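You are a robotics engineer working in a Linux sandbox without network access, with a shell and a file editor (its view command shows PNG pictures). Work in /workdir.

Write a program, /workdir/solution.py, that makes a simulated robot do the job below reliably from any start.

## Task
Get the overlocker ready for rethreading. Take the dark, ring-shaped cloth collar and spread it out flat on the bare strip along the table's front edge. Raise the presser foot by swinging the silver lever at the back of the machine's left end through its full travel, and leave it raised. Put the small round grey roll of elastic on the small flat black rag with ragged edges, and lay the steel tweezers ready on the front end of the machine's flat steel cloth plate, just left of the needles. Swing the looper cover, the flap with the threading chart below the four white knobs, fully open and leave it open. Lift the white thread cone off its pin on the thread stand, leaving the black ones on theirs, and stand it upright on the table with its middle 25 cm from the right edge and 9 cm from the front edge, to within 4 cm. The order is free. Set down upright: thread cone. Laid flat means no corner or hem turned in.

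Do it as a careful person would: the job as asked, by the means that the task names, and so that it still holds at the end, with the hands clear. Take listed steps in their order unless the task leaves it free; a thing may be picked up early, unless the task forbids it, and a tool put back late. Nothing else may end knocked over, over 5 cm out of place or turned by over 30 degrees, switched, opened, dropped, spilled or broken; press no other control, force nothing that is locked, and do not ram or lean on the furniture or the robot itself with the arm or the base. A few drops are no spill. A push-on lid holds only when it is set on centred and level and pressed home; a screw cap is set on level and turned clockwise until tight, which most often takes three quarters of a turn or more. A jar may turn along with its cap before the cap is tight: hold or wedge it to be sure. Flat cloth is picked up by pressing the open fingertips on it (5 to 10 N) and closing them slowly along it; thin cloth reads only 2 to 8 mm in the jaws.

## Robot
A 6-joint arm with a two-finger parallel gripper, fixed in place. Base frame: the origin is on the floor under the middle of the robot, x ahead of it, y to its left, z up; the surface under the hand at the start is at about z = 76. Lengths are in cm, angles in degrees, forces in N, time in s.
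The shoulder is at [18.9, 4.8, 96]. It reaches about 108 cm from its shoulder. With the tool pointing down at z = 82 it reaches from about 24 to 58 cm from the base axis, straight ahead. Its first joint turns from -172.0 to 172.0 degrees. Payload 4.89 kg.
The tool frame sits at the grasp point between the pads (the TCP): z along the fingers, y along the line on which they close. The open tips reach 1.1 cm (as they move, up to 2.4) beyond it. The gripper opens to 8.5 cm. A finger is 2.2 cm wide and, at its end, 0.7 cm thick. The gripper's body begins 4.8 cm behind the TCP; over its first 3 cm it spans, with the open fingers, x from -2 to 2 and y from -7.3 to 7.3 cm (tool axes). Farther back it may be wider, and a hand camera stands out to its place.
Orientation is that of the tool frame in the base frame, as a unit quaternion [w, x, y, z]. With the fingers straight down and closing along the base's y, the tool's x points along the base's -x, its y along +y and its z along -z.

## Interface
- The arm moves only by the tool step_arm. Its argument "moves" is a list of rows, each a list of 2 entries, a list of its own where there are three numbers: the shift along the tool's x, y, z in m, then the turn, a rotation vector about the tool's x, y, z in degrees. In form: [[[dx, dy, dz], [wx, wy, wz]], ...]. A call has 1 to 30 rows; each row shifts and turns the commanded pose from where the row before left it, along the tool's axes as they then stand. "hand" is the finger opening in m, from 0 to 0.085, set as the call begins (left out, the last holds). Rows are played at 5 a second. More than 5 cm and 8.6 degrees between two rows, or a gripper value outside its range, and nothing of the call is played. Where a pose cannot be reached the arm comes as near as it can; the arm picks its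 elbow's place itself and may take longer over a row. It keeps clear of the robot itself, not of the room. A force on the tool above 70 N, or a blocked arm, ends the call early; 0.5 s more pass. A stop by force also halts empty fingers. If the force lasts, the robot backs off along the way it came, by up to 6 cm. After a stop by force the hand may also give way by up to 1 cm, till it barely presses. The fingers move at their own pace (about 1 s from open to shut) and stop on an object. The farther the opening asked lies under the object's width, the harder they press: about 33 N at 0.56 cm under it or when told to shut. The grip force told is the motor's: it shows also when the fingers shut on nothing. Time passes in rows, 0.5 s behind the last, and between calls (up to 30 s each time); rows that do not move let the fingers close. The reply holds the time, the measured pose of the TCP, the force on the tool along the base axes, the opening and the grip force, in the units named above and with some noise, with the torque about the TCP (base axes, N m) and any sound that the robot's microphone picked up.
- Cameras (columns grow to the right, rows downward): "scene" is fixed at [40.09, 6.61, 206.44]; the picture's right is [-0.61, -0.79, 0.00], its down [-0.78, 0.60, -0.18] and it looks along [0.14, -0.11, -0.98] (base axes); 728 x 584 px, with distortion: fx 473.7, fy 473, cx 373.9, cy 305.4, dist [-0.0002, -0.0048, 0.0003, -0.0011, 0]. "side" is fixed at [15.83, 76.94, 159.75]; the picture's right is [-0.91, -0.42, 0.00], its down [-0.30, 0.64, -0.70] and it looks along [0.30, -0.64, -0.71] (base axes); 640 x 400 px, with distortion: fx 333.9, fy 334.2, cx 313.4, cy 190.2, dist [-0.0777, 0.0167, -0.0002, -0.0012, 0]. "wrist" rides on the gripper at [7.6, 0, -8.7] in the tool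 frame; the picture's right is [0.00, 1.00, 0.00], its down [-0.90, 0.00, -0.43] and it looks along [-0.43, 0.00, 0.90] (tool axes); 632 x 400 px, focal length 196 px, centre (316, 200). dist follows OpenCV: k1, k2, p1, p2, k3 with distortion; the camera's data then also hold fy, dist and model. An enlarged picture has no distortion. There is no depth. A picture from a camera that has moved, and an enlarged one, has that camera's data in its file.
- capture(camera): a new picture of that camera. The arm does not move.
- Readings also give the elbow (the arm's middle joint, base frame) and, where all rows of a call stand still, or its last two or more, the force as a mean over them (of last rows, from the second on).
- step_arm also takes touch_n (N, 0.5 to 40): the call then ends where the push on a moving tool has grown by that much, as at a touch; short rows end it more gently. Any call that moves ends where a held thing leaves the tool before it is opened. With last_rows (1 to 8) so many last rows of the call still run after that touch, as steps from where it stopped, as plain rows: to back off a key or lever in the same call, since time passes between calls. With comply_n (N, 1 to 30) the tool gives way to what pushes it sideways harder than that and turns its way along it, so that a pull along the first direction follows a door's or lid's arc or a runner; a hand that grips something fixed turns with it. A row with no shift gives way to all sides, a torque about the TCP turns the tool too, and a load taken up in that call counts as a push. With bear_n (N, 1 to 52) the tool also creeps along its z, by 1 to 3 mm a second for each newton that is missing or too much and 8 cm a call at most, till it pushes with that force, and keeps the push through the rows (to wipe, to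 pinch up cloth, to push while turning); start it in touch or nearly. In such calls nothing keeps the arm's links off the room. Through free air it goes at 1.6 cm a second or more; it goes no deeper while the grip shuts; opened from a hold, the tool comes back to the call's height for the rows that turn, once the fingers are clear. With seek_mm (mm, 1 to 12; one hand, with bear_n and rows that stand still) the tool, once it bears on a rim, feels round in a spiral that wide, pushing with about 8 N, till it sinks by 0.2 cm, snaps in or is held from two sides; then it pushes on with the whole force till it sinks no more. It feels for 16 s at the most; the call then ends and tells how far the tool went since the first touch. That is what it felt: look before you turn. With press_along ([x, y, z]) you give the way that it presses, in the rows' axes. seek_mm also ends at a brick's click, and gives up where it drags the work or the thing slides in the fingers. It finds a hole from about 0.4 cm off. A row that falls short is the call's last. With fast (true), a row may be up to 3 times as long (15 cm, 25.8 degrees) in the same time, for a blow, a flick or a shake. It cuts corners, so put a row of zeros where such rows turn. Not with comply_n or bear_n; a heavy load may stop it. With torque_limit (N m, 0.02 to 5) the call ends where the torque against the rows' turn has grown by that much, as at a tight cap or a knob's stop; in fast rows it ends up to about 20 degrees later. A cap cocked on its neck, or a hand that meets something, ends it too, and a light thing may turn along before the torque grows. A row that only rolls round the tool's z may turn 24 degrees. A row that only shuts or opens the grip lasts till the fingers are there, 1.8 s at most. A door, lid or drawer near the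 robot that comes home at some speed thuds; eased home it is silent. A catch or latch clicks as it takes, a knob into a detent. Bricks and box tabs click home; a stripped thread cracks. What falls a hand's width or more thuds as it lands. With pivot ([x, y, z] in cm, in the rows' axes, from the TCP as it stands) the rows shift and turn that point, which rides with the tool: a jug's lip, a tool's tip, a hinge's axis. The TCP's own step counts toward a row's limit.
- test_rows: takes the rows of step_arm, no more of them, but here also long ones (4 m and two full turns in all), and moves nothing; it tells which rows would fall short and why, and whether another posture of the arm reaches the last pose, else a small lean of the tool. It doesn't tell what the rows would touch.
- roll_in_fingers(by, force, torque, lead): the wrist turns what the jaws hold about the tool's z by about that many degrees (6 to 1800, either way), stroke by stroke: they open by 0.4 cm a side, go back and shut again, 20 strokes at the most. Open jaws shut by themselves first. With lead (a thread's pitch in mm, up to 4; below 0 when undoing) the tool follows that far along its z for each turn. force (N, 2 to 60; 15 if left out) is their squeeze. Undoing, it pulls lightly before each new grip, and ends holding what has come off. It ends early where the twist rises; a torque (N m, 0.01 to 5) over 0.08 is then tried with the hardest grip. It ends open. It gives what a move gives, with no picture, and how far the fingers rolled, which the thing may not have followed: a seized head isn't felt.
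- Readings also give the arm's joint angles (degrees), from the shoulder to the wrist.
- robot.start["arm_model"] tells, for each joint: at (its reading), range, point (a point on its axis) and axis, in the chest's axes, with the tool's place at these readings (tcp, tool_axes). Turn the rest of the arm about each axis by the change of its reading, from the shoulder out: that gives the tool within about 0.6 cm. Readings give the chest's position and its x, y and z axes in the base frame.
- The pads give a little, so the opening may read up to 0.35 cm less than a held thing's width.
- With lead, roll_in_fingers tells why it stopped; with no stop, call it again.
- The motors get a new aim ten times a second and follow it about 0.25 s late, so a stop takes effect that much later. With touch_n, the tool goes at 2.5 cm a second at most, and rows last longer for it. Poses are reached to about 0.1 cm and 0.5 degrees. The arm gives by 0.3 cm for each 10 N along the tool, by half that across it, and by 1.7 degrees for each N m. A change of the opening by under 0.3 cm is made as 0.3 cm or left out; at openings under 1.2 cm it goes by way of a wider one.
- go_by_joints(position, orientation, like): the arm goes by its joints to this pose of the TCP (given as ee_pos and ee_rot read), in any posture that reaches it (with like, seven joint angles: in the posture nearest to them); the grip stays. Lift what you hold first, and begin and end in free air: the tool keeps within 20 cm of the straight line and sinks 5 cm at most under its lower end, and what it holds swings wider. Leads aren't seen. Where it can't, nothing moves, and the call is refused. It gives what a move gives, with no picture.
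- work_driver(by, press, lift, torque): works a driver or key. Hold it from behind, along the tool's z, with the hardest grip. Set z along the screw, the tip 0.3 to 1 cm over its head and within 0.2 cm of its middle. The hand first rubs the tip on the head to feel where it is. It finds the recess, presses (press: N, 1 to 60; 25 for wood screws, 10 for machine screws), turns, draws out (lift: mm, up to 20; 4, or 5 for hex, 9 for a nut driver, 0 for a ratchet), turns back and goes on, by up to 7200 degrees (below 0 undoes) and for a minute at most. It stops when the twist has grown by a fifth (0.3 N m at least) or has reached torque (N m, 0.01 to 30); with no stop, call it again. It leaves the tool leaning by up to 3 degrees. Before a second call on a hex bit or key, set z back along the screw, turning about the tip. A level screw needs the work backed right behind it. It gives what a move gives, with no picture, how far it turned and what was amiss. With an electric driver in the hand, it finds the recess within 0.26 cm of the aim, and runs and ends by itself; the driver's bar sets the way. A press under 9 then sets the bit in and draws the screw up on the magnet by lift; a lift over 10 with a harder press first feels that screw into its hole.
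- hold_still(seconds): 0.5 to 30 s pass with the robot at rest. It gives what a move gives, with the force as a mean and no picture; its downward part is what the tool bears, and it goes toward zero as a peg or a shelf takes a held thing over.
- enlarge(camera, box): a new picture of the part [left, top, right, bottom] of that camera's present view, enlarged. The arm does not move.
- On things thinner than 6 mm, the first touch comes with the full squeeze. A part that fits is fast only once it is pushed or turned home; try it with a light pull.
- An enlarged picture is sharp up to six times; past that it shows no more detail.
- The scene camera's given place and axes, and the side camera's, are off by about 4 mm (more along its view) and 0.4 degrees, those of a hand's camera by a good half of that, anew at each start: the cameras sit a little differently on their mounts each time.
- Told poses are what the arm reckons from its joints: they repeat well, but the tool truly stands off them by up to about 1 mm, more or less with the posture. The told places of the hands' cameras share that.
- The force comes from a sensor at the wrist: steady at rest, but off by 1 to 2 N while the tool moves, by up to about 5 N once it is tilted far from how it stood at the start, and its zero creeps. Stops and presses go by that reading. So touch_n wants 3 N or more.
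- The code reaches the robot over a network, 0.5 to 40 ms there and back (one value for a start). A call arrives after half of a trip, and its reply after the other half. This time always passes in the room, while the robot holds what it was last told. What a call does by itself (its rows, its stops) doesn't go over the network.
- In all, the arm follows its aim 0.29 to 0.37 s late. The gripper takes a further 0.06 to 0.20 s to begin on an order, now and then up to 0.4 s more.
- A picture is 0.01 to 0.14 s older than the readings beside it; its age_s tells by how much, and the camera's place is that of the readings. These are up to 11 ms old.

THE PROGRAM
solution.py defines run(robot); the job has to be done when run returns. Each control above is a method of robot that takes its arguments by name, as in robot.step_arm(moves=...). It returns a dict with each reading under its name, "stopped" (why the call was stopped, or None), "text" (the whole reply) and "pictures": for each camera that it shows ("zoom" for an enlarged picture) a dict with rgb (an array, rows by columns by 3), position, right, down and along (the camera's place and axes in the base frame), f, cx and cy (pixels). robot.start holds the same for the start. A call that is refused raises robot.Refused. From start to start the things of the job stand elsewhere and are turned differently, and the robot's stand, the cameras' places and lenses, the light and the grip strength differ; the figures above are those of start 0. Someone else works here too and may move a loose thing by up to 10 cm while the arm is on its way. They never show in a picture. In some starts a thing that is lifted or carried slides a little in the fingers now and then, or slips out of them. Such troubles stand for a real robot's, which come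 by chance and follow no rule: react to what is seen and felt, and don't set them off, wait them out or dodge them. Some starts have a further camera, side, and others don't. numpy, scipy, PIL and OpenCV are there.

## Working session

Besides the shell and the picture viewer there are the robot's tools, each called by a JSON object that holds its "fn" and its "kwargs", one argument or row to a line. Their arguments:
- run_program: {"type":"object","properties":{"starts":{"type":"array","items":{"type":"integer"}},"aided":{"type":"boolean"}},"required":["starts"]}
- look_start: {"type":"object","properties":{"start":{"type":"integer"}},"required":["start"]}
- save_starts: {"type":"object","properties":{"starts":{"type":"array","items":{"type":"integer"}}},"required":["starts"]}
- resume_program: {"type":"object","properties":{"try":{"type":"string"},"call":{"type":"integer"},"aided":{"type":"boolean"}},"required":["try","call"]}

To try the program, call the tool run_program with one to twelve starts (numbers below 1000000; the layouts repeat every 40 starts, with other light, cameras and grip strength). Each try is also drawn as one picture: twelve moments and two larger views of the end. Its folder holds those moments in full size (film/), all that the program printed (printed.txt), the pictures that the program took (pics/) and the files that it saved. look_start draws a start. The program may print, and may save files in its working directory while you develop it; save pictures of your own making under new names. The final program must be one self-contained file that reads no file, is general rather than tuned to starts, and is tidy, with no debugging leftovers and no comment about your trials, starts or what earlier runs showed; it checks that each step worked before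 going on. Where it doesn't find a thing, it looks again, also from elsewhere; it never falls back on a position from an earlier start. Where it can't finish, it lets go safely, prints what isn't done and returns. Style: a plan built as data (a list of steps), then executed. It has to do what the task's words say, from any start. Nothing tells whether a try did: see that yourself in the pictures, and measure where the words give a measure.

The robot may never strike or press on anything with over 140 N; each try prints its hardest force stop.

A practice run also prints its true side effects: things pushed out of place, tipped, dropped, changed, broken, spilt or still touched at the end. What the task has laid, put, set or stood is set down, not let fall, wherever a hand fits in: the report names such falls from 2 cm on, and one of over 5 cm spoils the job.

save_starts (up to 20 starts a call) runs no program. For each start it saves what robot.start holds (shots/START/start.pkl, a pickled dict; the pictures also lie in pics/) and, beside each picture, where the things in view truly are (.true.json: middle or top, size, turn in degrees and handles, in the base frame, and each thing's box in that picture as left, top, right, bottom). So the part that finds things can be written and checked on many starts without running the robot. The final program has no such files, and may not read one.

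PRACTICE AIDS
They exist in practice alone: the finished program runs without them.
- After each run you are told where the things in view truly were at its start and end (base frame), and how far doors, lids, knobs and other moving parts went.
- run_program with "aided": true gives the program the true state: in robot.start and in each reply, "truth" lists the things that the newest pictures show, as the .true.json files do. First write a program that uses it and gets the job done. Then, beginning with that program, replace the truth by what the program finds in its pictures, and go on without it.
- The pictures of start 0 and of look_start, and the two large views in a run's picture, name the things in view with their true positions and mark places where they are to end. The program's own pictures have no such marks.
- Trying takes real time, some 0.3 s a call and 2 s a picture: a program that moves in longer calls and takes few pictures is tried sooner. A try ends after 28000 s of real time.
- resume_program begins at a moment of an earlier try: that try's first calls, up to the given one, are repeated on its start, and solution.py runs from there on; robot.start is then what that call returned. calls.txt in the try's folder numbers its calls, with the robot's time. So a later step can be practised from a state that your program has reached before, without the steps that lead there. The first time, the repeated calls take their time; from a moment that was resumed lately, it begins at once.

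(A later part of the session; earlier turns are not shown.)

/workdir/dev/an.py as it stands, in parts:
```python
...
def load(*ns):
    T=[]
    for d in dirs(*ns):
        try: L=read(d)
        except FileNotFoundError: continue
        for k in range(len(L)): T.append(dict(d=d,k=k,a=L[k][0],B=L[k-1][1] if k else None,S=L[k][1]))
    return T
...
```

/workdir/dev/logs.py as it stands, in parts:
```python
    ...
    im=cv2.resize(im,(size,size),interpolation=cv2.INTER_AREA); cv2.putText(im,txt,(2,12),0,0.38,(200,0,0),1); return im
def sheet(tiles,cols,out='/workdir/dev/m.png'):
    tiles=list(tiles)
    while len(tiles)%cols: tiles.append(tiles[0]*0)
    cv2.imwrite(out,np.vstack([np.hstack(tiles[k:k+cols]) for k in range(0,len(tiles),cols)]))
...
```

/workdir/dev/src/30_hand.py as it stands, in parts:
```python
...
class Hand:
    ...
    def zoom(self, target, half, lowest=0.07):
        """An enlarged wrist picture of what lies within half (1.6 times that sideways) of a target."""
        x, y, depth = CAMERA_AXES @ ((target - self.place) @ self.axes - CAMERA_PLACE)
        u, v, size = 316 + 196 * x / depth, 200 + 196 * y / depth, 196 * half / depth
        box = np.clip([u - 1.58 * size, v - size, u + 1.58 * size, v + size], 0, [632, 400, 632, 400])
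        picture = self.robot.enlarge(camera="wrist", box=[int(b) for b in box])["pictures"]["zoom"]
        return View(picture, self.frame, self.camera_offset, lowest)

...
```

{"fn": "run_program", "kwargs": {
  "starts": [400,402,403,405,407,408,411,413,419,420]
}}

```text
start 400: the program ran to its end; ended at 556 s after 320 calls; force stops 0; side effects: none; picture: runs/047_start400/film.png
truly, at the start (base frame, cm): collar middle [63.3, -1.9, 80.2], its own corners [[61.8, 0.7, 76.1], [60.1, -6.4, 77.1], [66.8, -6.6, 82.6], [68.8, 2.4, 76.3]], 67% lying open; sewing table front top [35.5, -9.0, 76.0], turned -90.0 degrees; foot lifter lever middle [83.0, -5.2, 95.0], turned to -0.0 degrees (shut 0.0, open 40.0); elastic roll middle [51.1, -24.2, 76.6], turned 83.0 degrees; rag middle [60.2, -47.3, 76.2], its own corners [[58.2, -38.6, 76.1], [55.3, -53.9, 76.2], [65.9, -54.8, 76.1], [64.4, -40.1, 76.1]], 100% lying open; tweezers middle [42.6, -24.4, 76.4], turned -69.0 degrees; cloth plate top [66.0, -7.0, 82.5], turned -90.0 degrees; looper cover middle [66.7, -23.4, 84.5], turned to -0.0 degrees (shut 0.0, open 80.0); part-used thread cone middle [78.2, -57.4, 98.4], turned -30.0 degrees; machine thread middle [70.8, -38.5, 106.5]; machine thread middle [74.2, -35.7, 106.5]; lamp head middle [65.2, -12.2, 108.6], turned to 0.0 degrees (shut -50.0, open 50.0); needle magnet middle [70.4, -36.5, 98.8], turned -70.0 degrees; lower looper tension knob middle [65.8, -29.5, 93.7], turned to 0.0 degrees (shut -120.0, open 120.0); upper looper tension knob middle [65.8, -26.3, 93.7], turned to 0.0 degrees (shut -120.0, open 120.0); right needle tension knob middle [65.8, -23.1, 93.7], turned to 0.0 degrees (shut -120.0, open 120.0)
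truly, at the end (base frame, cm): collar middle [35.6, 21.0, 76.3], its own corners [[30.5, 26.3, 76.4], [30.0, 14.7, 76.1], [41.3, 16.1, 76.2], [38.3, 31.3, 76.1]], 100% lying open; sewing table front top [35.5, -9.0, 76.0], turned -90.0 degrees; foot lifter lever middle [83.0, -6.1, 92.6], turned to 40.0 degrees (shut 0.0, open 40.0); elastic roll middle [60.4, -47.0, 76.7], turned 83.0 degrees; rag middle [60.2, -47.5, 76.1], its own corners [[58.3, -38.8, 76.1], [55.3, -54.1, 76.1], [65.9, -55.1, 76.1], [64.5, -40.3, 76.1]], 100% lying open; tweezers middle [66.3, -6.2, 82.9], turned 56.0 degrees; cloth plate top [66.0, -7.0, 82.5], turned -90.0 degrees; looper cover middle [59.8, -23.4, 79.2], turned to 80.0 degrees (shut 0.0, open 80.0); part-used thread cone middle [30.0, -45.4, 82.4], turned -12.0 degrees
truly, parts that move: foot lifter lever turns from 0 (shut) to 40 (open) degrees: -0 at the start, -0 to 40 on the way, 40 at the end; looper cover turns from 0 (shut) to 80 (open) degrees: -0 at the start, -0 to 80 on the way, 80 at the end; lamp head turns from -50 (shut) to 50 (open) degrees: 0 at the start, 0 to 0 on the way, 0 at the end; lower looper tension knob turns from -120 (shut) to 120 (open) degrees: 0 at the start, 0 to 0 on the way, 0 at the end; upper looper tension knob turns from -120 (shut) to 120 (open) degrees: 0 at the start, 0 to 0 on the way, 0 at the end; right needle tension knob turns from -120 (shut) to 120 (open) degrees: 0 at the start, 0 to 0 on the way, 0 at the end; tweezers arm turns from 0 (shut) to 4 (open) degrees: -0 at the start, -0 to 4.4 on the way, -0 at the end; needle bar slides from 0 (shut) to 20 (open) mm: 0 at the start, 0 to 0 on the way, 0 at the end
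spread the collar flat on the front strip: Trouble('the fingers closed to 0.00 cm, which is not the thing')
All done.

start 402: the program ran to its end; ended at 234 s after 137 calls; force stops 0; side effects: none; picture: runs/047_start402/film.png
truly, at the start (base frame, cm): collar middle [63.3, 18.1, 80.2], its own corners [[61.8, 20.7, 76.1], [60.1, 13.6, 77.1], [66.8, 13.4, 82.6], [68.8, 22.4, 76.3]], 67% lying open; sewing table front top [35.5, 11.0, 76.0], turned -90.0 degrees; foot lifter lever middle [83.0, 14.8, 95.0], turned to -0.0 degrees (shut 0.0, open 40.0); elastic roll middle [50.7, -4.0, 76.6], turned 68.0 degrees; rag middle [60.3, -27.3, 76.2], its own corners [[58.2, -18.6, 76.1], [55.3, -33.9, 76.2], [65.9, -34.8, 76.1], [64.4, -20.1, 76.1]], 100% lying open; tweezers middle [40.1, -7.6, 76.4], turned 164.0 degrees; cloth plate top [66.0, 13.0, 82.5], turned -90.0 degrees; looper cover middle [66.7, -3.4, 84.5], turned to -0.0 degrees (shut 0.0, open 80.0); part-used thread cone middle [78.2, -37.4, 98.4], turned -30.0 degrees; lamp head middle [65.2, 7.8, 108.6], turned to 0.0 degrees (shut -50.0, open 50.0); left needle tension knob middle [65.8, 0.1, 93.7], turned to 0.0 degrees (shut -120.0, open 120.0); lamp neck middle [74.7, -3.2, 105.2], turned to 0.0 degrees (shut -25.0, open 70.0); right needle tension knob middle [65.8, -3.1, 93.7], turned to 0.0 degrees (shut -120.0, open 120.0); upper looper tension knob middle [65.8, -6.3, 93.7], turned to 0.0 degrees (shut -120.0, open 120.0); lower looper tension knob middle [65.8, -9.5, 93.7], turned to 0.0 degrees (shut -120.0, open 120.0); foot pressure screw middle [75.8, 9.0, 100.6], turned to 0.0 degrees (shut -180.0, open 180.0)
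truly, at the end (base frame, cm): collar middle [37.8, 39.1, 76.3], its own corners [[33.4, 45.0, 76.1], [31.6, 33.4, 76.1], [43.0, 33.6, 76.1], [41.6, 49.0, 76.1]], 100% lying open; sewing table front top [35.5, 11.0, 76.0], turned -90.0 degrees; foot lifter lever middle [83.0, 13.9, 92.6], turned to 40.0 degrees (shut 0.0, open 40.0); elastic roll middle [60.5, -27.2, 76.7], turned 66.0 degrees; rag middle [60.2, -27.3, 76.2], its own corners [[58.2, -18.6, 76.1], [55.3, -33.9, 76.1], [65.9, -34.8, 76.1], [64.4, -20.1, 76.1]], 100% lying open; tweezers middle [66.1, 13.0, 82.9], turned -122.0 degrees; cloth plate top [66.0, 13.0, 82.5], turned -90.0 degrees; looper cover middle [59.8, -3.4, 79.2], turned to 80.0 degrees (shut 0.0, open 80.0); part-used thread cone middle [32.8, -25.8, 82.4], turned 7.0 degrees
truly, parts that move: foot lifter lever turns from 0 (shut) to 40 (open) degrees: -0 at the start, -0 to 40 on the way, 40 at the end; looper cover turns from 0 (shut) to 80 (open) degrees: -0 at the start, -0 to 80 on the way, 80 at the end; lamp head turns from -50 (shut) to 50 (open) degrees: 0 at the start, 0 to 0 on the way, 0 at the end; left needle tension knob turns from -120 (shut) to 120 (open) degrees: 0 at the start, 0 to 0 on the way, 0 at the end; lamp neck turns from -25 (shut) to 70 (open) degrees: 0 at the start, 0 to 0 on the way, 0 at the end; right needle tension knob turns from -120 (shut) to 120 (open) degrees: 0 at the start, 0 to 0 on the way, 0 at the end; upper looper tension knob turns from -120 (shut) to 120 (open) degrees: 0 at the start, 0 to 0 on the way, 0 at the end; lower looper tension knob turns from -120 (shut) to 120 (open) degrees: 0 at the start, 0 to 0 on the way, 0 at the end
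All done.

start 403: the program ran to its end; ended at 448 s after 250 calls; force stops 0; side effects: none; picture: runs/047_start403/film.png
truly, at the start (base frame, cm): collar middle [53.1, 36.4, 80.2], its own corners [[50.2, 37.2, 76.1], [54.1, 30.9, 77.1], [59.0, 35.6, 82.6], [54.0, 43.4, 76.3]], 67% lying open; sewing table front top [38.5, 11.7, 76.0], turned -45.0 degrees; foot lifter lever middle [69.4, 48.0, 95.0], turned to -0.0 degrees (shut 0.0, open 40.0); elastic roll middle [59.7, -2.7, 76.6], turned -62.0 degrees; rag middle [83.1, 2.1, 76.2], its own corners [[75.5, 6.8, 76.1], [84.3, -6.0, 76.2], [92.5, 0.8, 76.1], [81.0, 10.2, 76.1]], 100% lying open; tweezers middle [61.1, 7.3, 76.4], turned 121.0 degrees; cloth plate top [58.7, 34.7, 82.5], turned -45.0 degrees; looper cover middle [70.7, 23.6, 84.5], turned to -0.0 degrees (shut 0.0, open 80.0); part-used thread cone middle [103.0, 7.7, 98.4], turned 15.0 degrees; lamp head middle [61.8, 30.4, 108.6], turned to 0.0 degrees (shut -50.0, open 50.0); foot pressure screw middle [68.4, 38.8, 100.6], turned to 0.0 degrees (shut -180.0, open 180.0); left needle tension knob middle [67.6, 25.4, 93.7], turned to 0.0 degrees (shut -120.0, open 120.0); lamp neck middle [76.2, 29.4, 105.2], turned to 0.0 degrees (shut -25.0, open 70.0); right needle tension knob middle [69.9, 23.1, 93.7], turned to 0.0 degrees (shut -120.0, open 120.0); upper looper tension knob middle [72.2, 20.9, 93.7], turned to 0.0 degrees (shut -120.0, open 120.0); needle bar middle [64.1, 33.6, 87.6], slid to 0.0 (shut 0.0, open 2.0)
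truly, at the end (base frame, cm): collar middle [14.8, 35.8, 76.3], its own corners [[10.4, 41.8, 76.1], [8.4, 30.4, 76.3], [19.9, 30.2, 76.1], [19.0, 45.3, 76.1]], 100% lying open; sewing table front top [38.5, 11.7, 76.0], turned -45.0 degrees; foot lifter lever middle [70.1, 47.3, 92.6], turned to 40.0 degrees (shut 0.0, open 40.0); elastic roll middle [83.2, 2.4, 76.7], turned -62.0 degrees; rag middle [83.3, 1.6, 76.1], its own corners [[75.7, 6.4, 76.1], [84.4, -6.6, 76.1], [92.6, 0.2, 76.1], [81.2, 9.7, 76.1]], 100% lying open; tweezers middle [58.2, 35.0, 82.9], turned -77.0 degrees; cloth plate top [58.7, 34.7, 82.5], turned -45.0 degrees; looper cover middle [65.8, 18.7, 79.2], turned to 80.0 degrees (shut 0.0, open 80.0); part-used thread cone middle [61.1, -16.0, 82.4], turned 28.0 degrees
truly, parts that move: foot lifter lever turns from 0 (shut) to 40 (open) degrees: -0 at the start, -0 to 40 on the way, 40 at the end; looper cover turns from 0 (shut) to 80 (open) degrees: -0 at the start, -0 to 80 on the way, 80 at the end; lamp head turns from -50 (shut) to 50 (open) degrees: 0 at the start, 0 to 0 on the way, 0 at the end; foot pressure screw turns from -180 (shut) to 180 (open) degrees: 0 at the start, 0 to 0 on the way, 0 at the end; left needle tension knob turns from -120 (shut) to 120 (open) degrees: 0 at the start, 0 to 0 on the way, 0 at the end; lamp neck turns from -25 (shut) to 70 (open) degrees: 0 at the start, 0 to 0 on the way, 0 at the end; right needle tension knob turns from -120 (shut) to 120 (open) degrees: 0 at the start, 0 to 0 on the way, 0 at the end; upper looper tension knob turns from -120 (shut) to 120 (open) degrees: 0 at the start, 0 to 0 on the way, 0 at the end
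spread the collar flat on the front strip: Trouble('the fingers closed to 0.00 cm, which is not the thing')
lay the tweezers on the cloth plate: Trouble('the fingers closed to 0.00 cm, which is not the thing')
lay the tweezers on the cloth plate: Trouble('stopped in row 15: the held thing left the tool; the commanded pose is now the measured one')
All done.

start 405: the program ran to its end; ended at 575 s after 325 calls; force stops 0; side effects: none; picture: runs/047_start405/film.png
truly, at the start (base frame, cm): collar middle [63.3, 18.1, 80.2], its own corners [[61.8, 20.7, 76.1], [60.1, 13.6, 77.1], [66.8, 13.4, 82.6], [68.8, 22.4, 76.3]], 67% lying open; sewing table front top [35.5, 11.0, 76.0], turned -90.0 degrees; foot lifter lever middle [83.0, 14.8, 95.0], turned to -0.0 degrees (shut 0.0, open 40.0); elastic roll middle [43.4, -5.5, 76.6], turned -35.0 degrees; rag middle [60.3, -27.3, 76.2], its own corners [[58.2, -18.6, 76.1], [55.3, -33.9, 76.2], [65.9, -34.8, 76.1], [64.4, -20.1, 76.1]], 100% lying open; tweezers middle [54.9, -4.9, 76.4], turned 81.0 degrees; cloth plate top [66.0, 13.0, 82.5], turned -90.0 degrees; looper cover middle [66.7, -3.4, 84.5], turned to -0.0 degrees (shut 0.0, open 80.0); part-used thread cone middle [78.2, -37.4, 98.4], turned -30.0 degrees; lamp head middle [65.2, 7.8, 108.6], turned to 0.0 degrees (shut -50.0, open 50.0); foot pressure screw middle [75.8, 9.0, 100.6], turned to 0.0 degrees (shut -180.0, open 180.0); lamp neck middle [74.7, -3.2, 105.2], turned to 0.0 degrees (shut -25.0, open 70.0); left needle tension knob middle [65.8, 0.1, 93.7], turned to 0.0 degrees (shut -120.0, open 120.0); right needle tension knob middle [65.8, -3.1, 93.7], turned to 0.0 degrees (shut -120.0, open 120.0); oil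 plug middle [77.4, -0.5, 99.6], turned -90.0 degrees; upper looper tension knob middle [65.8, -6.3, 93.7], turned to 0.0 degrees (shut -120.0, open 120.0)
truly, at the end (base frame, cm): collar middle [38.8, 40.3, 76.3], its own corners [[33.4, 45.6, 76.1], [33.7, 34.0, 76.8], [44.9, 35.7, 76.1], [41.1, 50.6, 76.1]], 100% lying open; sewing table front top [35.5, 11.0, 76.0], turned -90.0 degrees; foot lifter lever middle [83.0, 13.9, 92.6], turned to 40.0 degrees (shut 0.0, open 40.0); elastic roll middle [60.6, -27.9, 76.7], turned -41.0 degrees; rag middle [60.0, -27.2, 76.1], its own corners [[58.2, -18.5, 76.1], [55.0, -33.7, 76.2], [65.6, -34.9, 76.1], [64.4, -20.2, 76.1]], 100% lying open; tweezers middle [65.9, 13.7, 82.7], turned 60.0 degrees; cloth plate top [66.0, 13.0, 82.5], turned -90.0 degrees; looper cover middle [59.8, -3.4, 79.2], turned to 80.0 degrees (shut 0.0, open 80.0); part-used thread cone middle [30.0, -24.3, 82.4], turned 17.0 degrees
truly, parts that move: foot lifter lever turns from 0 (shut) to 40 (open) degrees: -0 at the start, -0 to 40 on the way, 40 at the end; looper cover turns from 0 (shut) to 80 (open) degrees: -0 at the start, -0 to 80 on the way, 80 at the end; lamp head turns from -50 (shut) to 50 (open) degrees: 0 at the start, 0 to 0 on the way, 0 at the end; foot pressure screw turns from -180 (shut) to 180 (open) degrees: 0 at the start, 0 to 0 on the way, 0 at the end; lamp neck turns from -25 (shut) to 70 (open) degrees: 0 at the start, 0 to 0 on the way, 0 at the end; left needle tension knob turns from -120 (shut) to 120 (open) degrees: 0 at the start, 0 to 0 on the way, 0 at the end; right needle tension knob turns from -120 (shut) to 120 (open) degrees: 0 at the start, 0 to 0 on the way, 0 at the end; upper looper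 tension knob turns from -120 (shut) to 120 (open) degrees: 0 at the start, 0 to 0 on the way, 0 at the end
put the roll of elastic on the rag: Trouble('the fingers closed to 0.00 cm, which is not the thing')
put the roll of elastic on the rag: Trouble('stopped in row 7: the held thing left the tool; the commanded pose is now the measured one')
spread the collar flat on the front strip: Trouble('the fingers closed to 0.00 cm, which is not the thing')
lay the tweezers on the cloth plate: Trouble('stopped in row 5: the held thing left the tool; the commanded pose is now the measured one')
lay the tweezers on the cloth plate: Trouble('stopped in row 9: the held thing left the tool; the commanded pose is now the measured one')
All done.

start 407: the program ran to its end; ended at 272 s after 158 calls; force stops 0; side effects: none; picture: runs/047_start407/film.png
truly, at the start (base frame, cm): collar middle [68.3, 13.1, 80.2], its own corners [[66.8, 15.7, 76.1], [65.1, 8.6, 77.1], [71.8, 8.4, 82.6], [73.8, 17.4, 76.3]], 67% lying open; sewing table front top [40.5, 6.0, 76.0], turned -90.0 degrees; foot lifter lever middle [88.0, 9.8, 95.0], turned to -0.0 degrees (shut 0.0, open 40.0); elastic roll middle [55.0, -13.9, 76.6], turned -14.0 degrees; rag middle [65.2, -32.3, 76.2], its own corners [[63.2, -23.6, 76.1], [60.3, -38.9, 76.2], [70.9, -39.8, 76.1], [69.4, -25.1, 76.1]], 100% lying open; tweezers middle [45.6, -14.3, 76.4], turned 118.0 degrees; cloth plate top [71.0, 8.0, 82.5], turned -90.0 degrees; looper cover middle [71.7, -8.4, 84.5], turned to -0.0 degrees (shut 0.0, open 80.0); part-used thread cone middle [83.2, -42.4, 98.4], turned -30.0 degrees; lamp head middle [70.2, 2.8, 108.6], turned to 0.0 degrees (shut -50.0, open 50.0); foot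 pressure screw middle [80.8, 4.0, 100.6], turned to 0.0 degrees (shut -180.0, open 180.0); left needle tension knob middle [70.8, -4.9, 93.7], turned to 0.0 degrees (shut -120.0, open 120.0); lamp neck middle [79.7, -8.2, 105.2], turned to 0.0 degrees (shut -25.0, open 70.0); right needle tension knob middle [70.8, -8.1, 93.7], turned to 0.0 degrees (shut -120.0, open 120.0); needle bar middle [74.1, 3.4, 87.6], slid to 0.0 (shut 0.0, open 2.0); oil plug middle [82.4, -5.5, 99.6], turned -90.0 degrees
truly, at the end (base frame, cm): collar middle [43.3, 37.4, 76.3], its own corners [[39.3, 43.7, 76.1], [36.6, 32.4, 76.1], [48.1, 31.4, 76.1], [48.0, 46.9, 76.1]], 100% lying open; sewing table front top [40.5, 6.0, 76.0], turned -90.0 degrees; foot lifter lever middle [88.0, 8.9, 92.6], turned to 40.0 degrees (shut 0.0, open 40.0); elastic roll middle [65.3, -32.4, 76.7], turned -14.0 degrees; rag middle [65.2, -32.5, 76.1], its own corners [[63.2, -23.8, 76.1], [60.3, -39.1, 76.1], [71.0, -40.0, 76.1], [69.4, -25.3, 76.1]], 100% lying open; tweezers middle [71.2, 8.2, 82.9], turned -122.0 degrees; cloth plate top [71.0, 8.0, 82.5], turned -90.0 degrees; looper cover middle [64.8, -8.4, 79.2], turned to 80.0 degrees (shut 0.0, open 80.0); part-used thread cone middle [36.0, -29.5, 82.4], turned -3.0 degrees
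truly, parts that move: foot lifter lever turns from 0 (shut) to 40 (open) degrees: -0 at the start, -0 to 40 on the way, 40 at the end; looper cover turns from 0 (shut) to 80 (open) degrees: -0 at the start, -0 to 80 on the way, 80 at the end; lamp head turns from -50 (shut) to 50 (open) degrees: 0 at the start, 0 to 0 on the way, 0 at the end; foot pressure screw turns from -180 (shut) to 180 (open) degrees: 0 at the start, 0 to 0 on the way, 0 at the end; left needle tension knob turns from -120 (shut) to 120 (open) degrees: 0 at the start, 0 to 0 on the way, 0 at the end; lamp neck turns from -25 (shut) to 70 (open) degrees: 0 at the start, 0 to 0 on the way, 0 at the end; right needle tension knob turns from -120 (shut) to 120 (open) degrees: 0 at the start, 0 to 0 on the way, 0 at the end; needle bar slides from 0 (shut) to 20 (open) mm: 0 at the start, 0 to 0 on the way, 0 at the end
lay the tweezers on the cloth plate: Trouble('the fingers closed to 0.00 cm, which is not the thing')
All done.

start 408: the program ran to its end; ended at 267 s after 155 calls; force stops 0; side effects: none; picture: runs/047_start408/film.png
truly, at the start (base frame, cm): collar middle [63.3, 8.1, 80.2], its own corners [[61.8, 10.7, 76.1], [60.1, 3.6, 77.1], [66.8, 3.4, 82.6], [68.8, 12.5, 76.3]], 67% lying open; sewing table front top [35.5, 1.0, 76.0], turned -90.0 degrees; foot lifter lever middle [83.0, 4.8, 95.0], turned to -0.0 degrees (shut 0.0, open 40.0); elastic roll middle [53.0, -22.9, 76.6], turned 179.0 degrees; rag middle [60.3, -37.3, 76.2], its own corners [[58.2, -28.6, 76.1], [55.4, -43.9, 76.2], [66.0, -44.8, 76.1], [64.4, -30.1, 76.1]], 100% lying open; tweezers middle [45.7, -18.7, 76.4], turned 61.0 degrees; cloth plate top [66.0, 3.0, 82.5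], turned -90.0 degrees; looper cover middle [66.7, -13.3, 84.5], turned to -0.0 degrees (shut 0.0, open 80.0); part-used thread cone middle [78.2, -47.4, 98.4], turned -30.0 degrees; lamp head middle [65.2, -2.2, 108.6], turned to 0.0 degrees (shut -50.0, open 50.0)
truly, at the end (base frame, cm): collar middle [34.7, 33.4, 76.3], its own corners [[31.8, 40.3, 76.2], [27.4, 29.5, 76.1], [38.4, 26.7, 76.1], [40.9, 41.9, 76.1]], 100% lying open; sewing table front top [35.5, 1.0, 76.0], turned -90.0 degrees; foot lifter lever middle [83.0, 3.9, 92.6], turned to 40.0 degrees (shut 0.0, open 40.0); elastic roll middle [60.2, -37.1, 76.7], turned 179.0 degrees; rag middle [60.2, -37.9, 76.1], its own corners [[58.3, -29.2, 76.1], [55.3, -44.5, 76.1], [65.9, -45.5, 76.1], [64.5, -30.8, 76.1]], 100% lying open; tweezers middle [66.0, 3.7, 82.9], turned 57.0 degrees; cloth plate top [66.0, 3.0, 82.5], turned -90.0 degrees; looper cover middle [59.8, -13.3, 79.2], turned to 80.0 degrees (shut 0.0, open 80.0); part-used thread cone middle [31.3, -33.1, 82.4], turned -2.0 degrees
truly, parts that move: foot lifter lever turns from 0 (shut) to 40 (open) degrees: -0 at the start, -0 to 40 on the way, 40 at the end; looper cover turns from 0 (shut) to 80 (open) degrees: -0 at the start, -0 to 80 on the way, 80 at the end; lamp head turns from -50 (shut) to 50 (open) degrees: 0 at the start, 0 to 0 on the way, 0 at the end; foot pressure screw turns from -180 (shut) to 180 (open) degrees: 0 at the start, 0 to 0 on the way, 0 at the end; needle bar slides from 0 (shut) to 20 (open) mm: 0 at the start, 0 to 0 on the way, 0 at the end; left needle tension knob turns from -120 (shut) to 120 (open) degrees: 0 at the start, 0 to 0 on the way, 0 at the end; presser foot slides from 0 (shut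) to 8 (open) mm: -0 at the start, -0 to 8 on the way, 8 at the end; tweezers arm turns from 0 (shut) to 4 (open) degrees: -0 at the start, -0 to 4.4 on the way, -0 at the end
All done.

start 411: the program ran to its end; ended at 273 s after 163 calls; force stops 0; side effects: none; picture: runs/047_start411/film.png
truly, at the start (base frame, cm): collar middle [63.3, 18.1, 80.2], its own corners [[61.8, 20.7, 76.1], [60.1, 13.6, 77.1], [66.8, 13.4, 82.6], [68.8, 22.4, 76.3]], 67% lying open; sewing table front top [35.5, 11.0, 76.0], turned -90.0 degrees; foot lifter lever middle [83.0, 14.8, 95.0], turned to -0.0 degrees (shut 0.0, open 40.0); elastic roll middle [49.8, -2.3, 76.6], turned 24.0 degrees; rag middle [60.3, -27.3, 76.2], its own corners [[58.2, -18.6, 76.1], [55.3, -33.9, 76.2], [65.9, -34.8, 76.1], [64.4, -20.1, 76.1]], 100% lying open; tweezers middle [57.2, -7.4, 76.4], turned -82.0 degrees; cloth plate top [66.0, 13.0, 82.5], turned -90.0 degrees; looper cover middle [66.7, -3.4, 84.5], turned to -0.0 degrees (shut 0.0, open 80.0); part-used thread cone middle [78.2, -37.4, 98.4], turned -30.0 degrees; lamp head middle [65.2, 7.8, 108.6], turned to 0.0 degrees (shut -50.0, open 50.0); lamp neck middle [74.7, -3.2, 105.2], turned to 0.0 degrees (shut -25.0, open 70.0); machine thread middle [78.0, -9.7, 107.5]; left needle tension knob middle [65.8, 0.1, 93.7], turned to 0.0 degrees (shut -120.0, open 120.0); machine thread middle [80.1, -5.2, 107.5]; machine thread middle [70.8, -18.5, 106.5]; right needle tension knob middle [65.8, -3.1, 93.7], turned to 0.0 degrees (shut -120.0, open 120.0)
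truly, at the end (base frame, cm): collar middle [34.8, 42.2, 76.3], its own corners [[30.8, 48.4, 76.1], [28.4, 36.9, 76.1], [39.7, 36.4, 76.1], [39.2, 51.9, 76.1]], 100% lying open; sewing table front top [35.5, 11.0, 76.0], turned -90.0 degrees; foot lifter lever middle [83.0, 13.9, 92.6], turned to 40.0 degrees (shut 0.0, open 40.0); elastic roll middle [60.4, -27.2, 76.7], turned 26.0 degrees; rag middle [60.2, -27.6, 76.1], its own corners [[58.2, -18.9, 76.2], [55.3, -34.2, 76.1], [66.0, -35.1, 76.1], [64.4, -20.4, 76.1]], 100% lying open; tweezers middle [66.4, 13.2, 82.9], turned -119.0 degrees; cloth plate top [66.0, 13.0, 82.5], turned -90.0 degrees; looper cover middle [59.8, -3.4, 79.2], turned to 80.0 degrees (shut 0.0, open 80.0); part-used thread cone middle [29.5, -25.6, 82.4], turned 10.0 degrees
truly, parts that move: foot lifter lever turns from 0 (shut) to 40 (open) degrees: -0 at the start, -0 to 40 on the way, 40 at the end; looper cover turns from 0 (shut) to 80 (open) degrees: -0 at the start, -0 to 80 on the way, 80 at the end; lamp head turns from -50 (shut) to 50 (open) degrees: 0 at the start, 0 to 0 on the way, 0 at the end; lamp neck turns from -25 (shut) to 70 (open) degrees: 0 at the start, 0 to 0 on the way, 0 at the end; left needle tension knob turns from -120 (shut) to 120 (open) degrees: 0 at the start, 0 to 0 on the way, 0 at the end; right needle tension knob turns from -120 (shut) to 120 (open) degrees: 0 at the start, 0 to 0 on the way, 0 at the end; foot pressure screw turns from -180 (shut) to 180 (open) degrees: 0 at the start, 0 to 0 on the way, 0 at the end; upper looper tension knob turns from -120 (shut) to 120 (open) degrees: 0 at the start, 0 to 0 on the way, 0 at the end
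put the roll of elastic on the rag: Trouble('stopped in row 5: the held thing left the tool; the commanded pose is now the measured one')
put the roll of elastic on the rag: Trouble('the fingers closed to 0.00 cm, which is not the thing')
All done.

start 413: the program ran to its end; ended at 432 s after 249 calls; force stops 0; side effects: none; picture: runs/047_start413/film.png
truly, at the start (base frame, cm): collar middle [63.3, 8.1, 80.2], its own corners [[61.8, 10.7, 76.1], [60.1, 3.6, 77.1], [66.8, 3.4, 82.6], [68.8, 12.5, 76.3]], 67% lying open; sewing table front top [35.5, 1.0, 76.0], turned -90.0 degrees; foot lifter lever middle [83.0, 4.8, 95.0], turned to -0.0 degrees (shut 0.0, open 40.0); elastic roll middle [52.3, -15.0, 76.6], turned -13.0 degrees; rag middle [60.3, -37.3, 76.2], its own corners [[58.2, -28.6, 76.1], [55.4, -43.9, 76.2], [66.0, -44.8, 76.1], [64.4, -30.1, 76.1]], 100% lying open; tweezers middle [40.8, -11.6, 76.4], turned 130.0 degrees; cloth plate top [66.0, 3.0, 82.5], turned -90.0 degrees; looper cover middle [66.7, -13.3, 84.5], turned to -0.0 degrees (shut 0.0, open 80.0); part-used thread cone middle [78.2, -47.4, 98.4], turned -30.0 degrees; lamp head middle [65.2, -2.2, 108.6], turned to 0.0 degrees (shut -50.0, open 50.0); foot pressure screw middle [75.8, -1.0, 100.6], turned to 0.0 degrees (shut -180.0, open 180.0); lamp neck middle [74.7, -13.2, 105.2], turned to 0.0 degrees (shut -25.0, open 70.0); left needle tension knob middle [65.8, -9.9, 93.7], turned to 0.0 degrees (shut -120.0, open 120.0); right needle tension knob middle [65.8, -13.1, 93.7], turned to 0.0 degrees (shut -120.0, open 120.0); oil plug middle [77.4, -10.5, 99.6], turned -90.0 degrees; machine thread middle [80.1, -15.2, 107.5]
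truly, at the end (base frame, cm): collar middle [36.1, 30.1, 76.3], its own corners [[32.1, 36.3, 76.1], [29.5, 24.8, 76.1], [41.0, 24.3, 76.1], [40.5, 39.8, 76.1]], 100% lying open; sewing table front top [35.5, 1.0, 76.0], turned -90.0 degrees; foot lifter lever middle [83.0, 3.9, 92.6], turned to 40.0 degrees (shut 0.0, open 40.0); elastic roll middle [60.4, -37.2, 76.7], turned -13.0 degrees; rag middle [60.3, -37.4, 76.1], its own corners [[58.2, -28.7, 76.1], [55.3, -44.0, 76.2], [66.0, -44.9, 76.1], [64.5, -30.2, 76.1]], 100% lying open; tweezers middle [66.1, 3.6, 82.9], turned -123.0 degrees; cloth plate top [66.0, 3.0, 82.5], turned -90.0 degrees; looper cover middle [59.8, -13.3, 79.2], turned to 80.0 degrees (shut 0.0, open 80.0); part-used thread cone middle [30.8, -34.8, 82.4], turned 3.0 degrees
truly, parts that move: foot lifter lever turns from 0 (shut) to 40 (open) degrees: -0 at the start, -0 to 40 on the way, 40 at the end; looper cover turns from 0 (shut) to 80 (open) degrees: -0 at the start, -0 to 80 on the way, 80 at the end; lamp head turns from -50 (shut) to 50 (open) degrees: 0 at the start, 0 to 0 on the way, 0 at the end; foot pressure screw turns from -180 (shut) to 180 (open) degrees: 0 at the start, 0 to 0 on the way, 0 at the end; lamp neck turns from -25 (shut) to 70 (open) degrees: 0 at the start, 0 to 0 on the way, 0 at the end; left needle tension knob turns from -120 (shut) to 120 (open) degrees: 0 at the start, 0 to 0 on the way, 0 at the end; right needle tension knob turns from -120 (shut) to 120 (open) degrees: 0 at the start, 0 to 0 on the way, 0 at the end; upper looper tension knob turns from -120 (shut) to 120 (open) degrees: 0 at the start, 0 to 0 on the way, 0 at the end
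lay the tweezers on the cloth plate: Trouble('stopped in row 4: the held thing left the tool; the commanded pose is now the measured one')
stand the white cone on the table: Trouble('a pose was out of reach')
stand the white cone on the table: Trouble('the cone has tipped in the fingers, so it is laid down to be taken anew')
All done.

start 419: the program ran to its end; ended at 522 s after 288 calls; force stops 0; side effects: none; picture: runs/047_start419/film.png
truly, at the start (base frame, cm): collar middle [63.3, -11.9, 80.2], its own corners [[61.8, -9.3, 76.1], [60.1, -16.4, 77.1], [66.8, -16.6, 82.6], [68.8, -7.5, 76.3]], 67% lying open; sewing table front top [35.5, -19.0, 76.0], turned -90.0 degrees; foot lifter lever middle [83.0, -15.2, 95.0], turned to -0.0 degrees (shut 0.0, open 40.0); elastic roll middle [53.8, -37.6, 76.6], turned -90.0 degrees; rag middle [60.3, -57.3, 76.2], its own corners [[58.2, -48.6, 76.1], [55.4, -63.9, 76.2], [66.0, -64.8, 76.1], [64.4, -50.1, 76.1]], 100% lying open; tweezers middle [44.9, -36.8, 76.4], turned 44.0 degrees; cloth plate top [66.0, -17.0, 82.5], turned -90.0 degrees; looper cover middle [66.7, -33.3, 84.5], turned to -0.0 degrees (shut 0.0, open 80.0); part-used thread cone middle [78.2, -67.4, 98.4], turned -30.0 degrees; machine thread middle [70.8, -48.5, 106.5]; tweezers arm middle [45.1, -37.3, 76.4], turned to -0.0 degrees (shut 0.0, open 4.0)
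truly, at the end (base frame, cm): collar middle [36.1, 14.5, 76.3], its own corners [[40.3, 8.3, 76.1], [42.5, 19.6, 76.1], [31.3, 20.3, 76.1], [31.8, 5.0, 76.1]], 100% lying open; sewing table front top [35.5, -19.0, 76.0], turned -90.0 degrees; foot lifter lever middle [83.0, -16.1, 92.6], turned to 40.0 degrees (shut 0.0, open 40.0); elastic roll middle [60.4, -57.1, 76.7], turned -90.0 degrees; rag middle [60.2, -57.8, 76.1], its own corners [[58.2, -49.1, 76.1], [55.3, -64.4, 76.1], [66.0, -65.3, 76.1], [64.4, -50.6, 76.1]], 100% lying open; tweezers middle [66.2, -16.1, 82.9], turned 57.0 degrees; cloth plate top [66.0, -17.0, 82.5], turned -90.0 degrees; looper cover middle [59.8, -33.3, 79.2], turned to 80.0 degrees (shut 0.0, open 80.0); part-used thread cone middle [31.0, -54.3, 82.4], turned -19.0 degrees
truly, parts that move: foot lifter lever turns from 0 (shut) to 40 (open) degrees: -0 at the start, -0 to 40 on the way, 40 at the end; looper cover turns from 0 (shut) to 80 (open) degrees: -0 at the start, -0 to 80 on the way, 80 at the end; tweezers arm turns from 0 (shut) to 4 (open) degrees: -0 at the start, -0 to 4.4 on the way, -0 at the end; lower looper tension knob turns from -120 (shut) to 120 (open) degrees: 0 at the start, 0 to 0 on the way, 0 at the end; upper looper tension knob turns from -120 (shut) to 120 (open) degrees: 0 at the start, 0 to 0 on the way, 0 at the end; lamp head turns from -50 (shut) to 50 (open) degrees: 0 at the start, 0 to 0 on the way, 0 at the end; right needle tension knob turns from -120 (shut) to 120 (open) degrees: 0 at the start, 0 to 0 on the way, 0 at the end; left needle tension knob turns from -120 (shut) to 120 (open) degrees: 0 at the start, 0 to 0 on the way, 0 at the end
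spread the collar flat on the front strip: Trouble('the fingers closed to 0.00 cm, which is not the thing')
All done.

start 420: the program ran to its end; ended at 391 s after 215 calls; force stops 0; side effects: none; picture: runs/047_start420/film.png
truly, at the start (base frame, cm): collar middle [63.3, 28.1, 80.2], its own corners [[61.8, 30.7, 76.1], [60.1, 23.6, 77.1], [66.8, 23.4, 82.6], [68.8, 32.5, 76.3]], 67% lying open; sewing table front top [35.5, 21.0, 76.0], turned -90.0 degrees; foot lifter lever middle [83.0, 24.8, 95.0], turned to -0.0 degrees (shut 0.0, open 40.0); elastic roll middle [50.2, 7.3, 76.6], turned -3.0 degrees; rag middle [60.3, -17.3, 76.2], its own corners [[58.2, -8.6, 76.1], [55.4, -23.9, 76.2], [66.0, -24.8, 76.1], [64.4, -10.1, 76.1]], 100% lying open; tweezers middle [41.9, 7.7, 76.4], turned 72.0 degrees; cloth plate top [66.0, 23.0, 82.5], turned -90.0 degrees; looper cover middle [66.7, 6.7, 84.5], turned to -0.0 degrees (shut 0.0, open 80.0); part-used thread cone middle [78.2, -27.4, 98.4], turned -30.0 degrees; lamp head middle [65.2, 17.8, 108.6], turned to 0.0 degrees (shut -50.0, open 50.0); left needle tension knob middle [65.8, 10.1, 93.7], turned to 0.0 degrees (shut -120.0, open 120.0); right needle tension knob middle [65.8, 6.9, 93.7], turned to 0.0 degrees (shut -120.0, open 120.0); upper looper tension knob middle [65.8, 3.7, 93.7], turned to 0.0 degrees (shut -120.0, open 120.0); lamp neck middle [74.7, 6.8, 105.2], turned to 0.0 degrees (shut -25.0, open 70.0); lower looper tension knob middle [65.8, 0.5, 93.7], turned to 0.0 degrees (shut -120.0, open 120.0); machine thread middle [70.8, -8.5, 106.5]
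truly, at the end (base frame, cm): collar middle [35.7, 51.7, 76.3], its own corners [[31.3, 57.4, 76.1], [29.6, 46.1, 76.7], [40.9, 46.3, 76.1], [39.5, 61.7, 76.1]], 100% lying open; sewing table front top [35.5, 21.0, 76.0], turned -90.0 degrees; foot lifter lever middle [83.0, 23.9, 92.6], turned to 40.0 degrees (shut 0.0, open 40.0); elastic roll middle [60.3, -17.1, 76.7], turned -3.0 degrees; rag middle [60.2, -17.5, 76.1], its own corners [[58.2, -8.9, 76.1], [55.3, -24.2, 76.1], [66.0, -25.1, 76.1], [64.4, -10.3, 76.1]], 100% lying open; tweezers middle [66.1, 23.8, 82.9], turned 56.0 degrees; cloth plate top [66.0, 23.0, 82.5], turned -90.0 degrees; looper cover middle [59.8, 6.7, 79.2], turned to 80.0 degrees (shut 0.0, open 80.0); part-used thread cone middle [31.1, -14.8, 82.4], turned 21.0 degrees
truly, parts that move: foot lifter lever turns from 0 (shut) to 40 (open) degrees: -0 at the start, -0 to 40 on the way, 40 at the end; looper cover turns from 0 (shut) to 80 (open) degrees: -0 at the start, -0 to 80 on the way, 80 at the end; lamp head turns from -50 (shut) to 50 (open) degrees: 0 at the start, 0 to 0 on the way, 0 at the end; left needle tension knob turns from -120 (shut) to 120 (open) degrees: 0 at the start, 0 to 0 on the way, 0 at the end; right needle tension knob turns from -120 (shut) to 120 (open) degrees: 0 at the start, 0 to 0 on the way, 0 at the end; upper looper tension knob turns from -120 (shut) to 120 (open) degrees: 0 at the start, 0 to 0 on the way, 0 at the end; lamp neck turns from -25 (shut) to 70 (open) degrees: 0 at the start, 0 to 0 on the way, 0 at the end; lower looper tension knob turns from -120 (shut) to 120 (open) degrees: 0 at the start, 0 to 0 on the way, 0 at the end
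All done.
```

```bash
cd /workdir; ls runs/047_start405/pics | tail -12; python - <<'E'
import glob,cv2,numpy as np,json
ims=[]
for s in (400,402,403,405,407,408,411,413,419,420):
    fs=sorted(glob.glob(f'runs/047_start{s}/pics/*zoom.png'))
    # final checks: rag, collar, plate, lever, cover, cone
    im=cv2.imread(fs[-5]); im=(255*(im/255)**0.6).astype(np.uint8); h,w=im.shape[:2]; c=im[:,w//2-h//2:w//2+h//2] if w>h else im
    c=cv2.resize(c,(300,300),interpolation=cv2.INTER_AREA); cv2.putText(c,str(s),(3,15),0,0.5,(0,0,255),1); ims.append(c)
cv2.imwrite('dev/m.png',np.vstack([np.hstack(ims[:5]),np.hstack(ims[5:])]))
E
```

```text
356_zoom.json
356_zoom.png
358_zoom.json
358_zoom.png
361_zoom.json
361_zoom.png
365_zoom.json
365_zoom.png
368_zoom.json
368_zoom.png
370_zoom.json
370_zoom.png
```

View /workdir/dev/m.png

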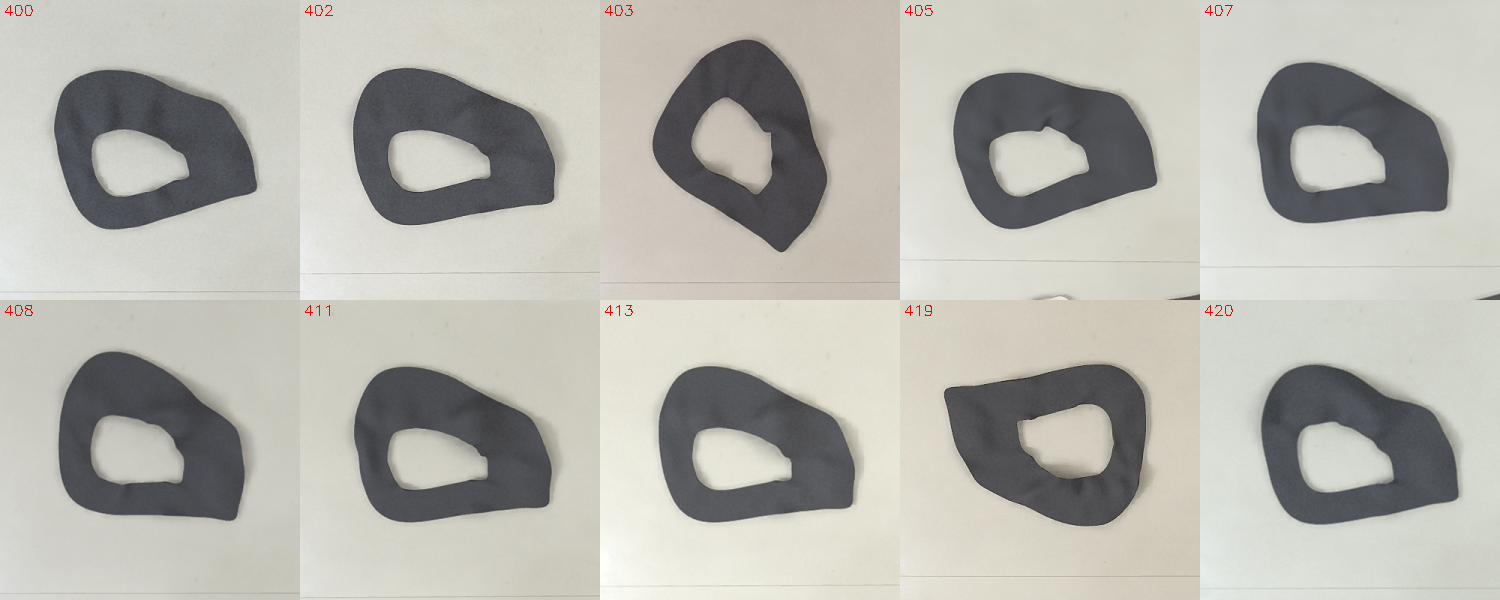

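```bash
cd /workdir; wc -l runs/047_start413/calls.txt; sed -n 130,215p runs/047_start413/calls.txt | cut -c1-200
```

```text
249 runs/047_start413/calls.txt
130 219.6 s step_arm
131 223.8 s step_arm
132 225.9 s step_arm
133 232.8 s step_arm
134 232.8 s enlarge
135 234.8 s step_arm
136 236.9 s step_arm
137 238.4 s step_arm
138 245.1 s step_arm
139 246.0 s step_arm
140 247.8 s step_arm
141 251.4 s step_arm
142 251.4 s enlarge
143 253.9 s step_arm
144 255.0 s step_arm
145 256.0 s step_arm
146 257.9 s step_arm
147 257.9 s test_rows
148 262.2 s step_arm
149 264.3 s step_arm
150 266.4 s step_arm
151 267.7 s step_arm
152 267.7 s enlarge
153 269.2 s step_arm
154 269.2 s enlarge
155 271.4 s step_arm
156 271.4 s enlarge
157 273.0 s step_arm
158 273.0 s enlarge
159 274.4 s step_arm
160 274.4 s enlarge
161 275.9 s step_arm
162 275.9 s enlarge
163 279.7 s step_arm
164 279.7 s enlarge
165 282.1 s step_arm
166 282.1 s enlarge
167 283.9 s step_arm
168 286.4 s step_arm
169 286.4 s enlarge
170 293.1 s step_arm
171 293.1 s enlarge
172 299.2 s step_arm
173 299.2 s enlarge
174 305.1 s step_arm
175 305.1 s enlarge
176 311.9 s step_arm
177 311.9 s enlarge
178 318.7 s step_arm
179 318.8 s enlarge
180 326.2 s step_arm
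181 326.2 s enlarge
182 327.2 s step_arm
183 327.2 s enlarge
184 328.5 s step_arm
185 333.0 s step_arm
186 335.3 s step_arm
187 337.4 s step_arm
188 339.9 s step_arm
189 339.9 s enlarge
190 342.2 s step_arm
191 343.3 s step_arm
192 344.4 s step_arm
193 346.1 s step_arm
194 346.1 s test_rows
195 350.4 s step_arm
196 352.7 s step_arm
197 354.8 s step_arm
198 356.1 s step_arm
199 356.1 s enlarge
200 357.6 s step_arm
201 357.6 s enlarge
202 359.8 s step_arm
203 359.8 s enlarge
204 361.5 s step_arm
205 361.5 s enlarge
206 363.0 s step_arm
207 363.0 s enlarge
208 364.5 s step_arm
209 364.5 s enlarge
210 367.5 s step_arm
211 367.5 s enlarge
212 369.0 s step_arm
213 369.0 s enlarge
214 370.8 s step_arm
215 373.1 s step_arm
```

View /workdir/runs/047_start413/film.png

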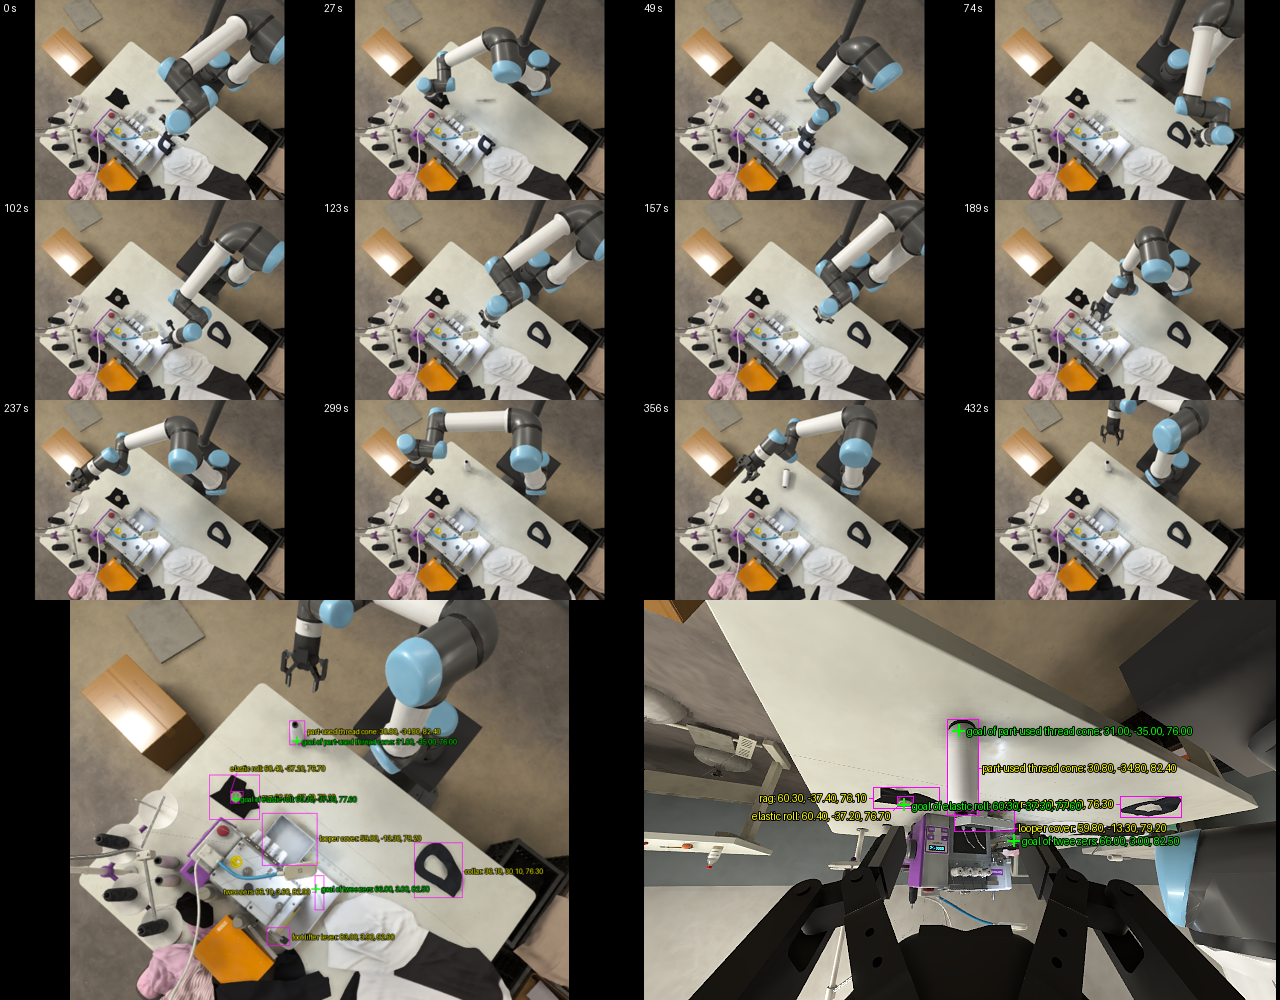

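```bash
cd /workdir/dev; ls ../runs/047_start413/pics | grep zoom.png | tr '\n' ' ' | tail -c 900; cat ../runs/047_start413/pics/$(ls ../runs/047_start413/pics | grep zoom.json | tail -1); python - <<'E'
import glob,cv2,json,numpy as np
fs=sorted(glob.glob('/workdir/runs/047_start413/pics/*zoom.json'))
ims=[]
for f in fs:
    j=json.load(open(f))
    pos=j.get('position'); 
    if pos[0]<28 and pos[1]<-30 and pos[2]<90 or (pos[2]>108 and pos[0]>65 and pos[1]<-44):
        print(f[-14:],pos); im=cv2.imread(f[:-4]+'png'); im=cv2.resize(im,(474,300),interpolation=cv2.INTER_AREA); cv2.putText(im,f[-14:-10],(3,15),0,0.5,(0,0,255),1); ims.append(im)
ims+=[ims[0]*0]*(len(ims)%2)
cv2.imwrite('/workdir/dev/m.png',np.vstack([np.hstack(ims[i:i+2]) for i in range(0,len(ims),2)]))
E
```

```text
003_zoom.png 007_zoom.png 009_zoom.png 011_zoom.png 014_zoom.png 016_zoom.png 018_zoom.png 031_zoom.png 035_zoom.png 050_zoom.png 058_zoom.png 060_zoom.png 063_zoom.png 082_zoom.png 084_zoom.png 086_zoom.png 094_zoom.png 096_zoom.png 114_zoom.png 119_zoom.png 129_zoom.png 132_zoom.png 148_zoom.png 151_zoom.png 153_zoom.png 162_zoom.png 172_zoom.png 183_zoom.png 185_zoom.png 187_zoom.png 189_zoom.png 191_zoom.png 193_zoom.png 195_zoom.png 198_zoom.png 201_zoom.png 203_zoom.png 206_zoom.png 208_zoom.png 210_zoom.png 213_zoom.png 215_zoom.png 217_zoom.png 224_zoom.png 235_zoom.png 237_zoom.png 239_zoom.png 241_zoom.png 243_zoom.png 245_zoom.png 247_zoom.png 249_zoom.png 252_zoom.png 255_zoom.png 265_zoom.png 271_zoom.png 273_zoom.png 275_zoom.png 278_zoom.png 283_zoom.png 286_zoom.png 288_zoom.png {"position": [10.71, -44.41, 96.32], "right": [-0.4243, 0.9055, 0.002], "down": [0.3506, 0.1623, 0.9224], "along": [0.8349, 0.392, -0.3863], "f": 598.4, "cx": 314.5, "cy": 369.4, "age_s": 0.101}/162_zoom.json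 [66.97, -47.4, 112.2]
/172_zoom.json [20.57, -39.59, 86.46]
/224_zoom.json [20.65, -39.67, 86.43]
/265_zoom.json [20.71, -39.62, 86.37]
```

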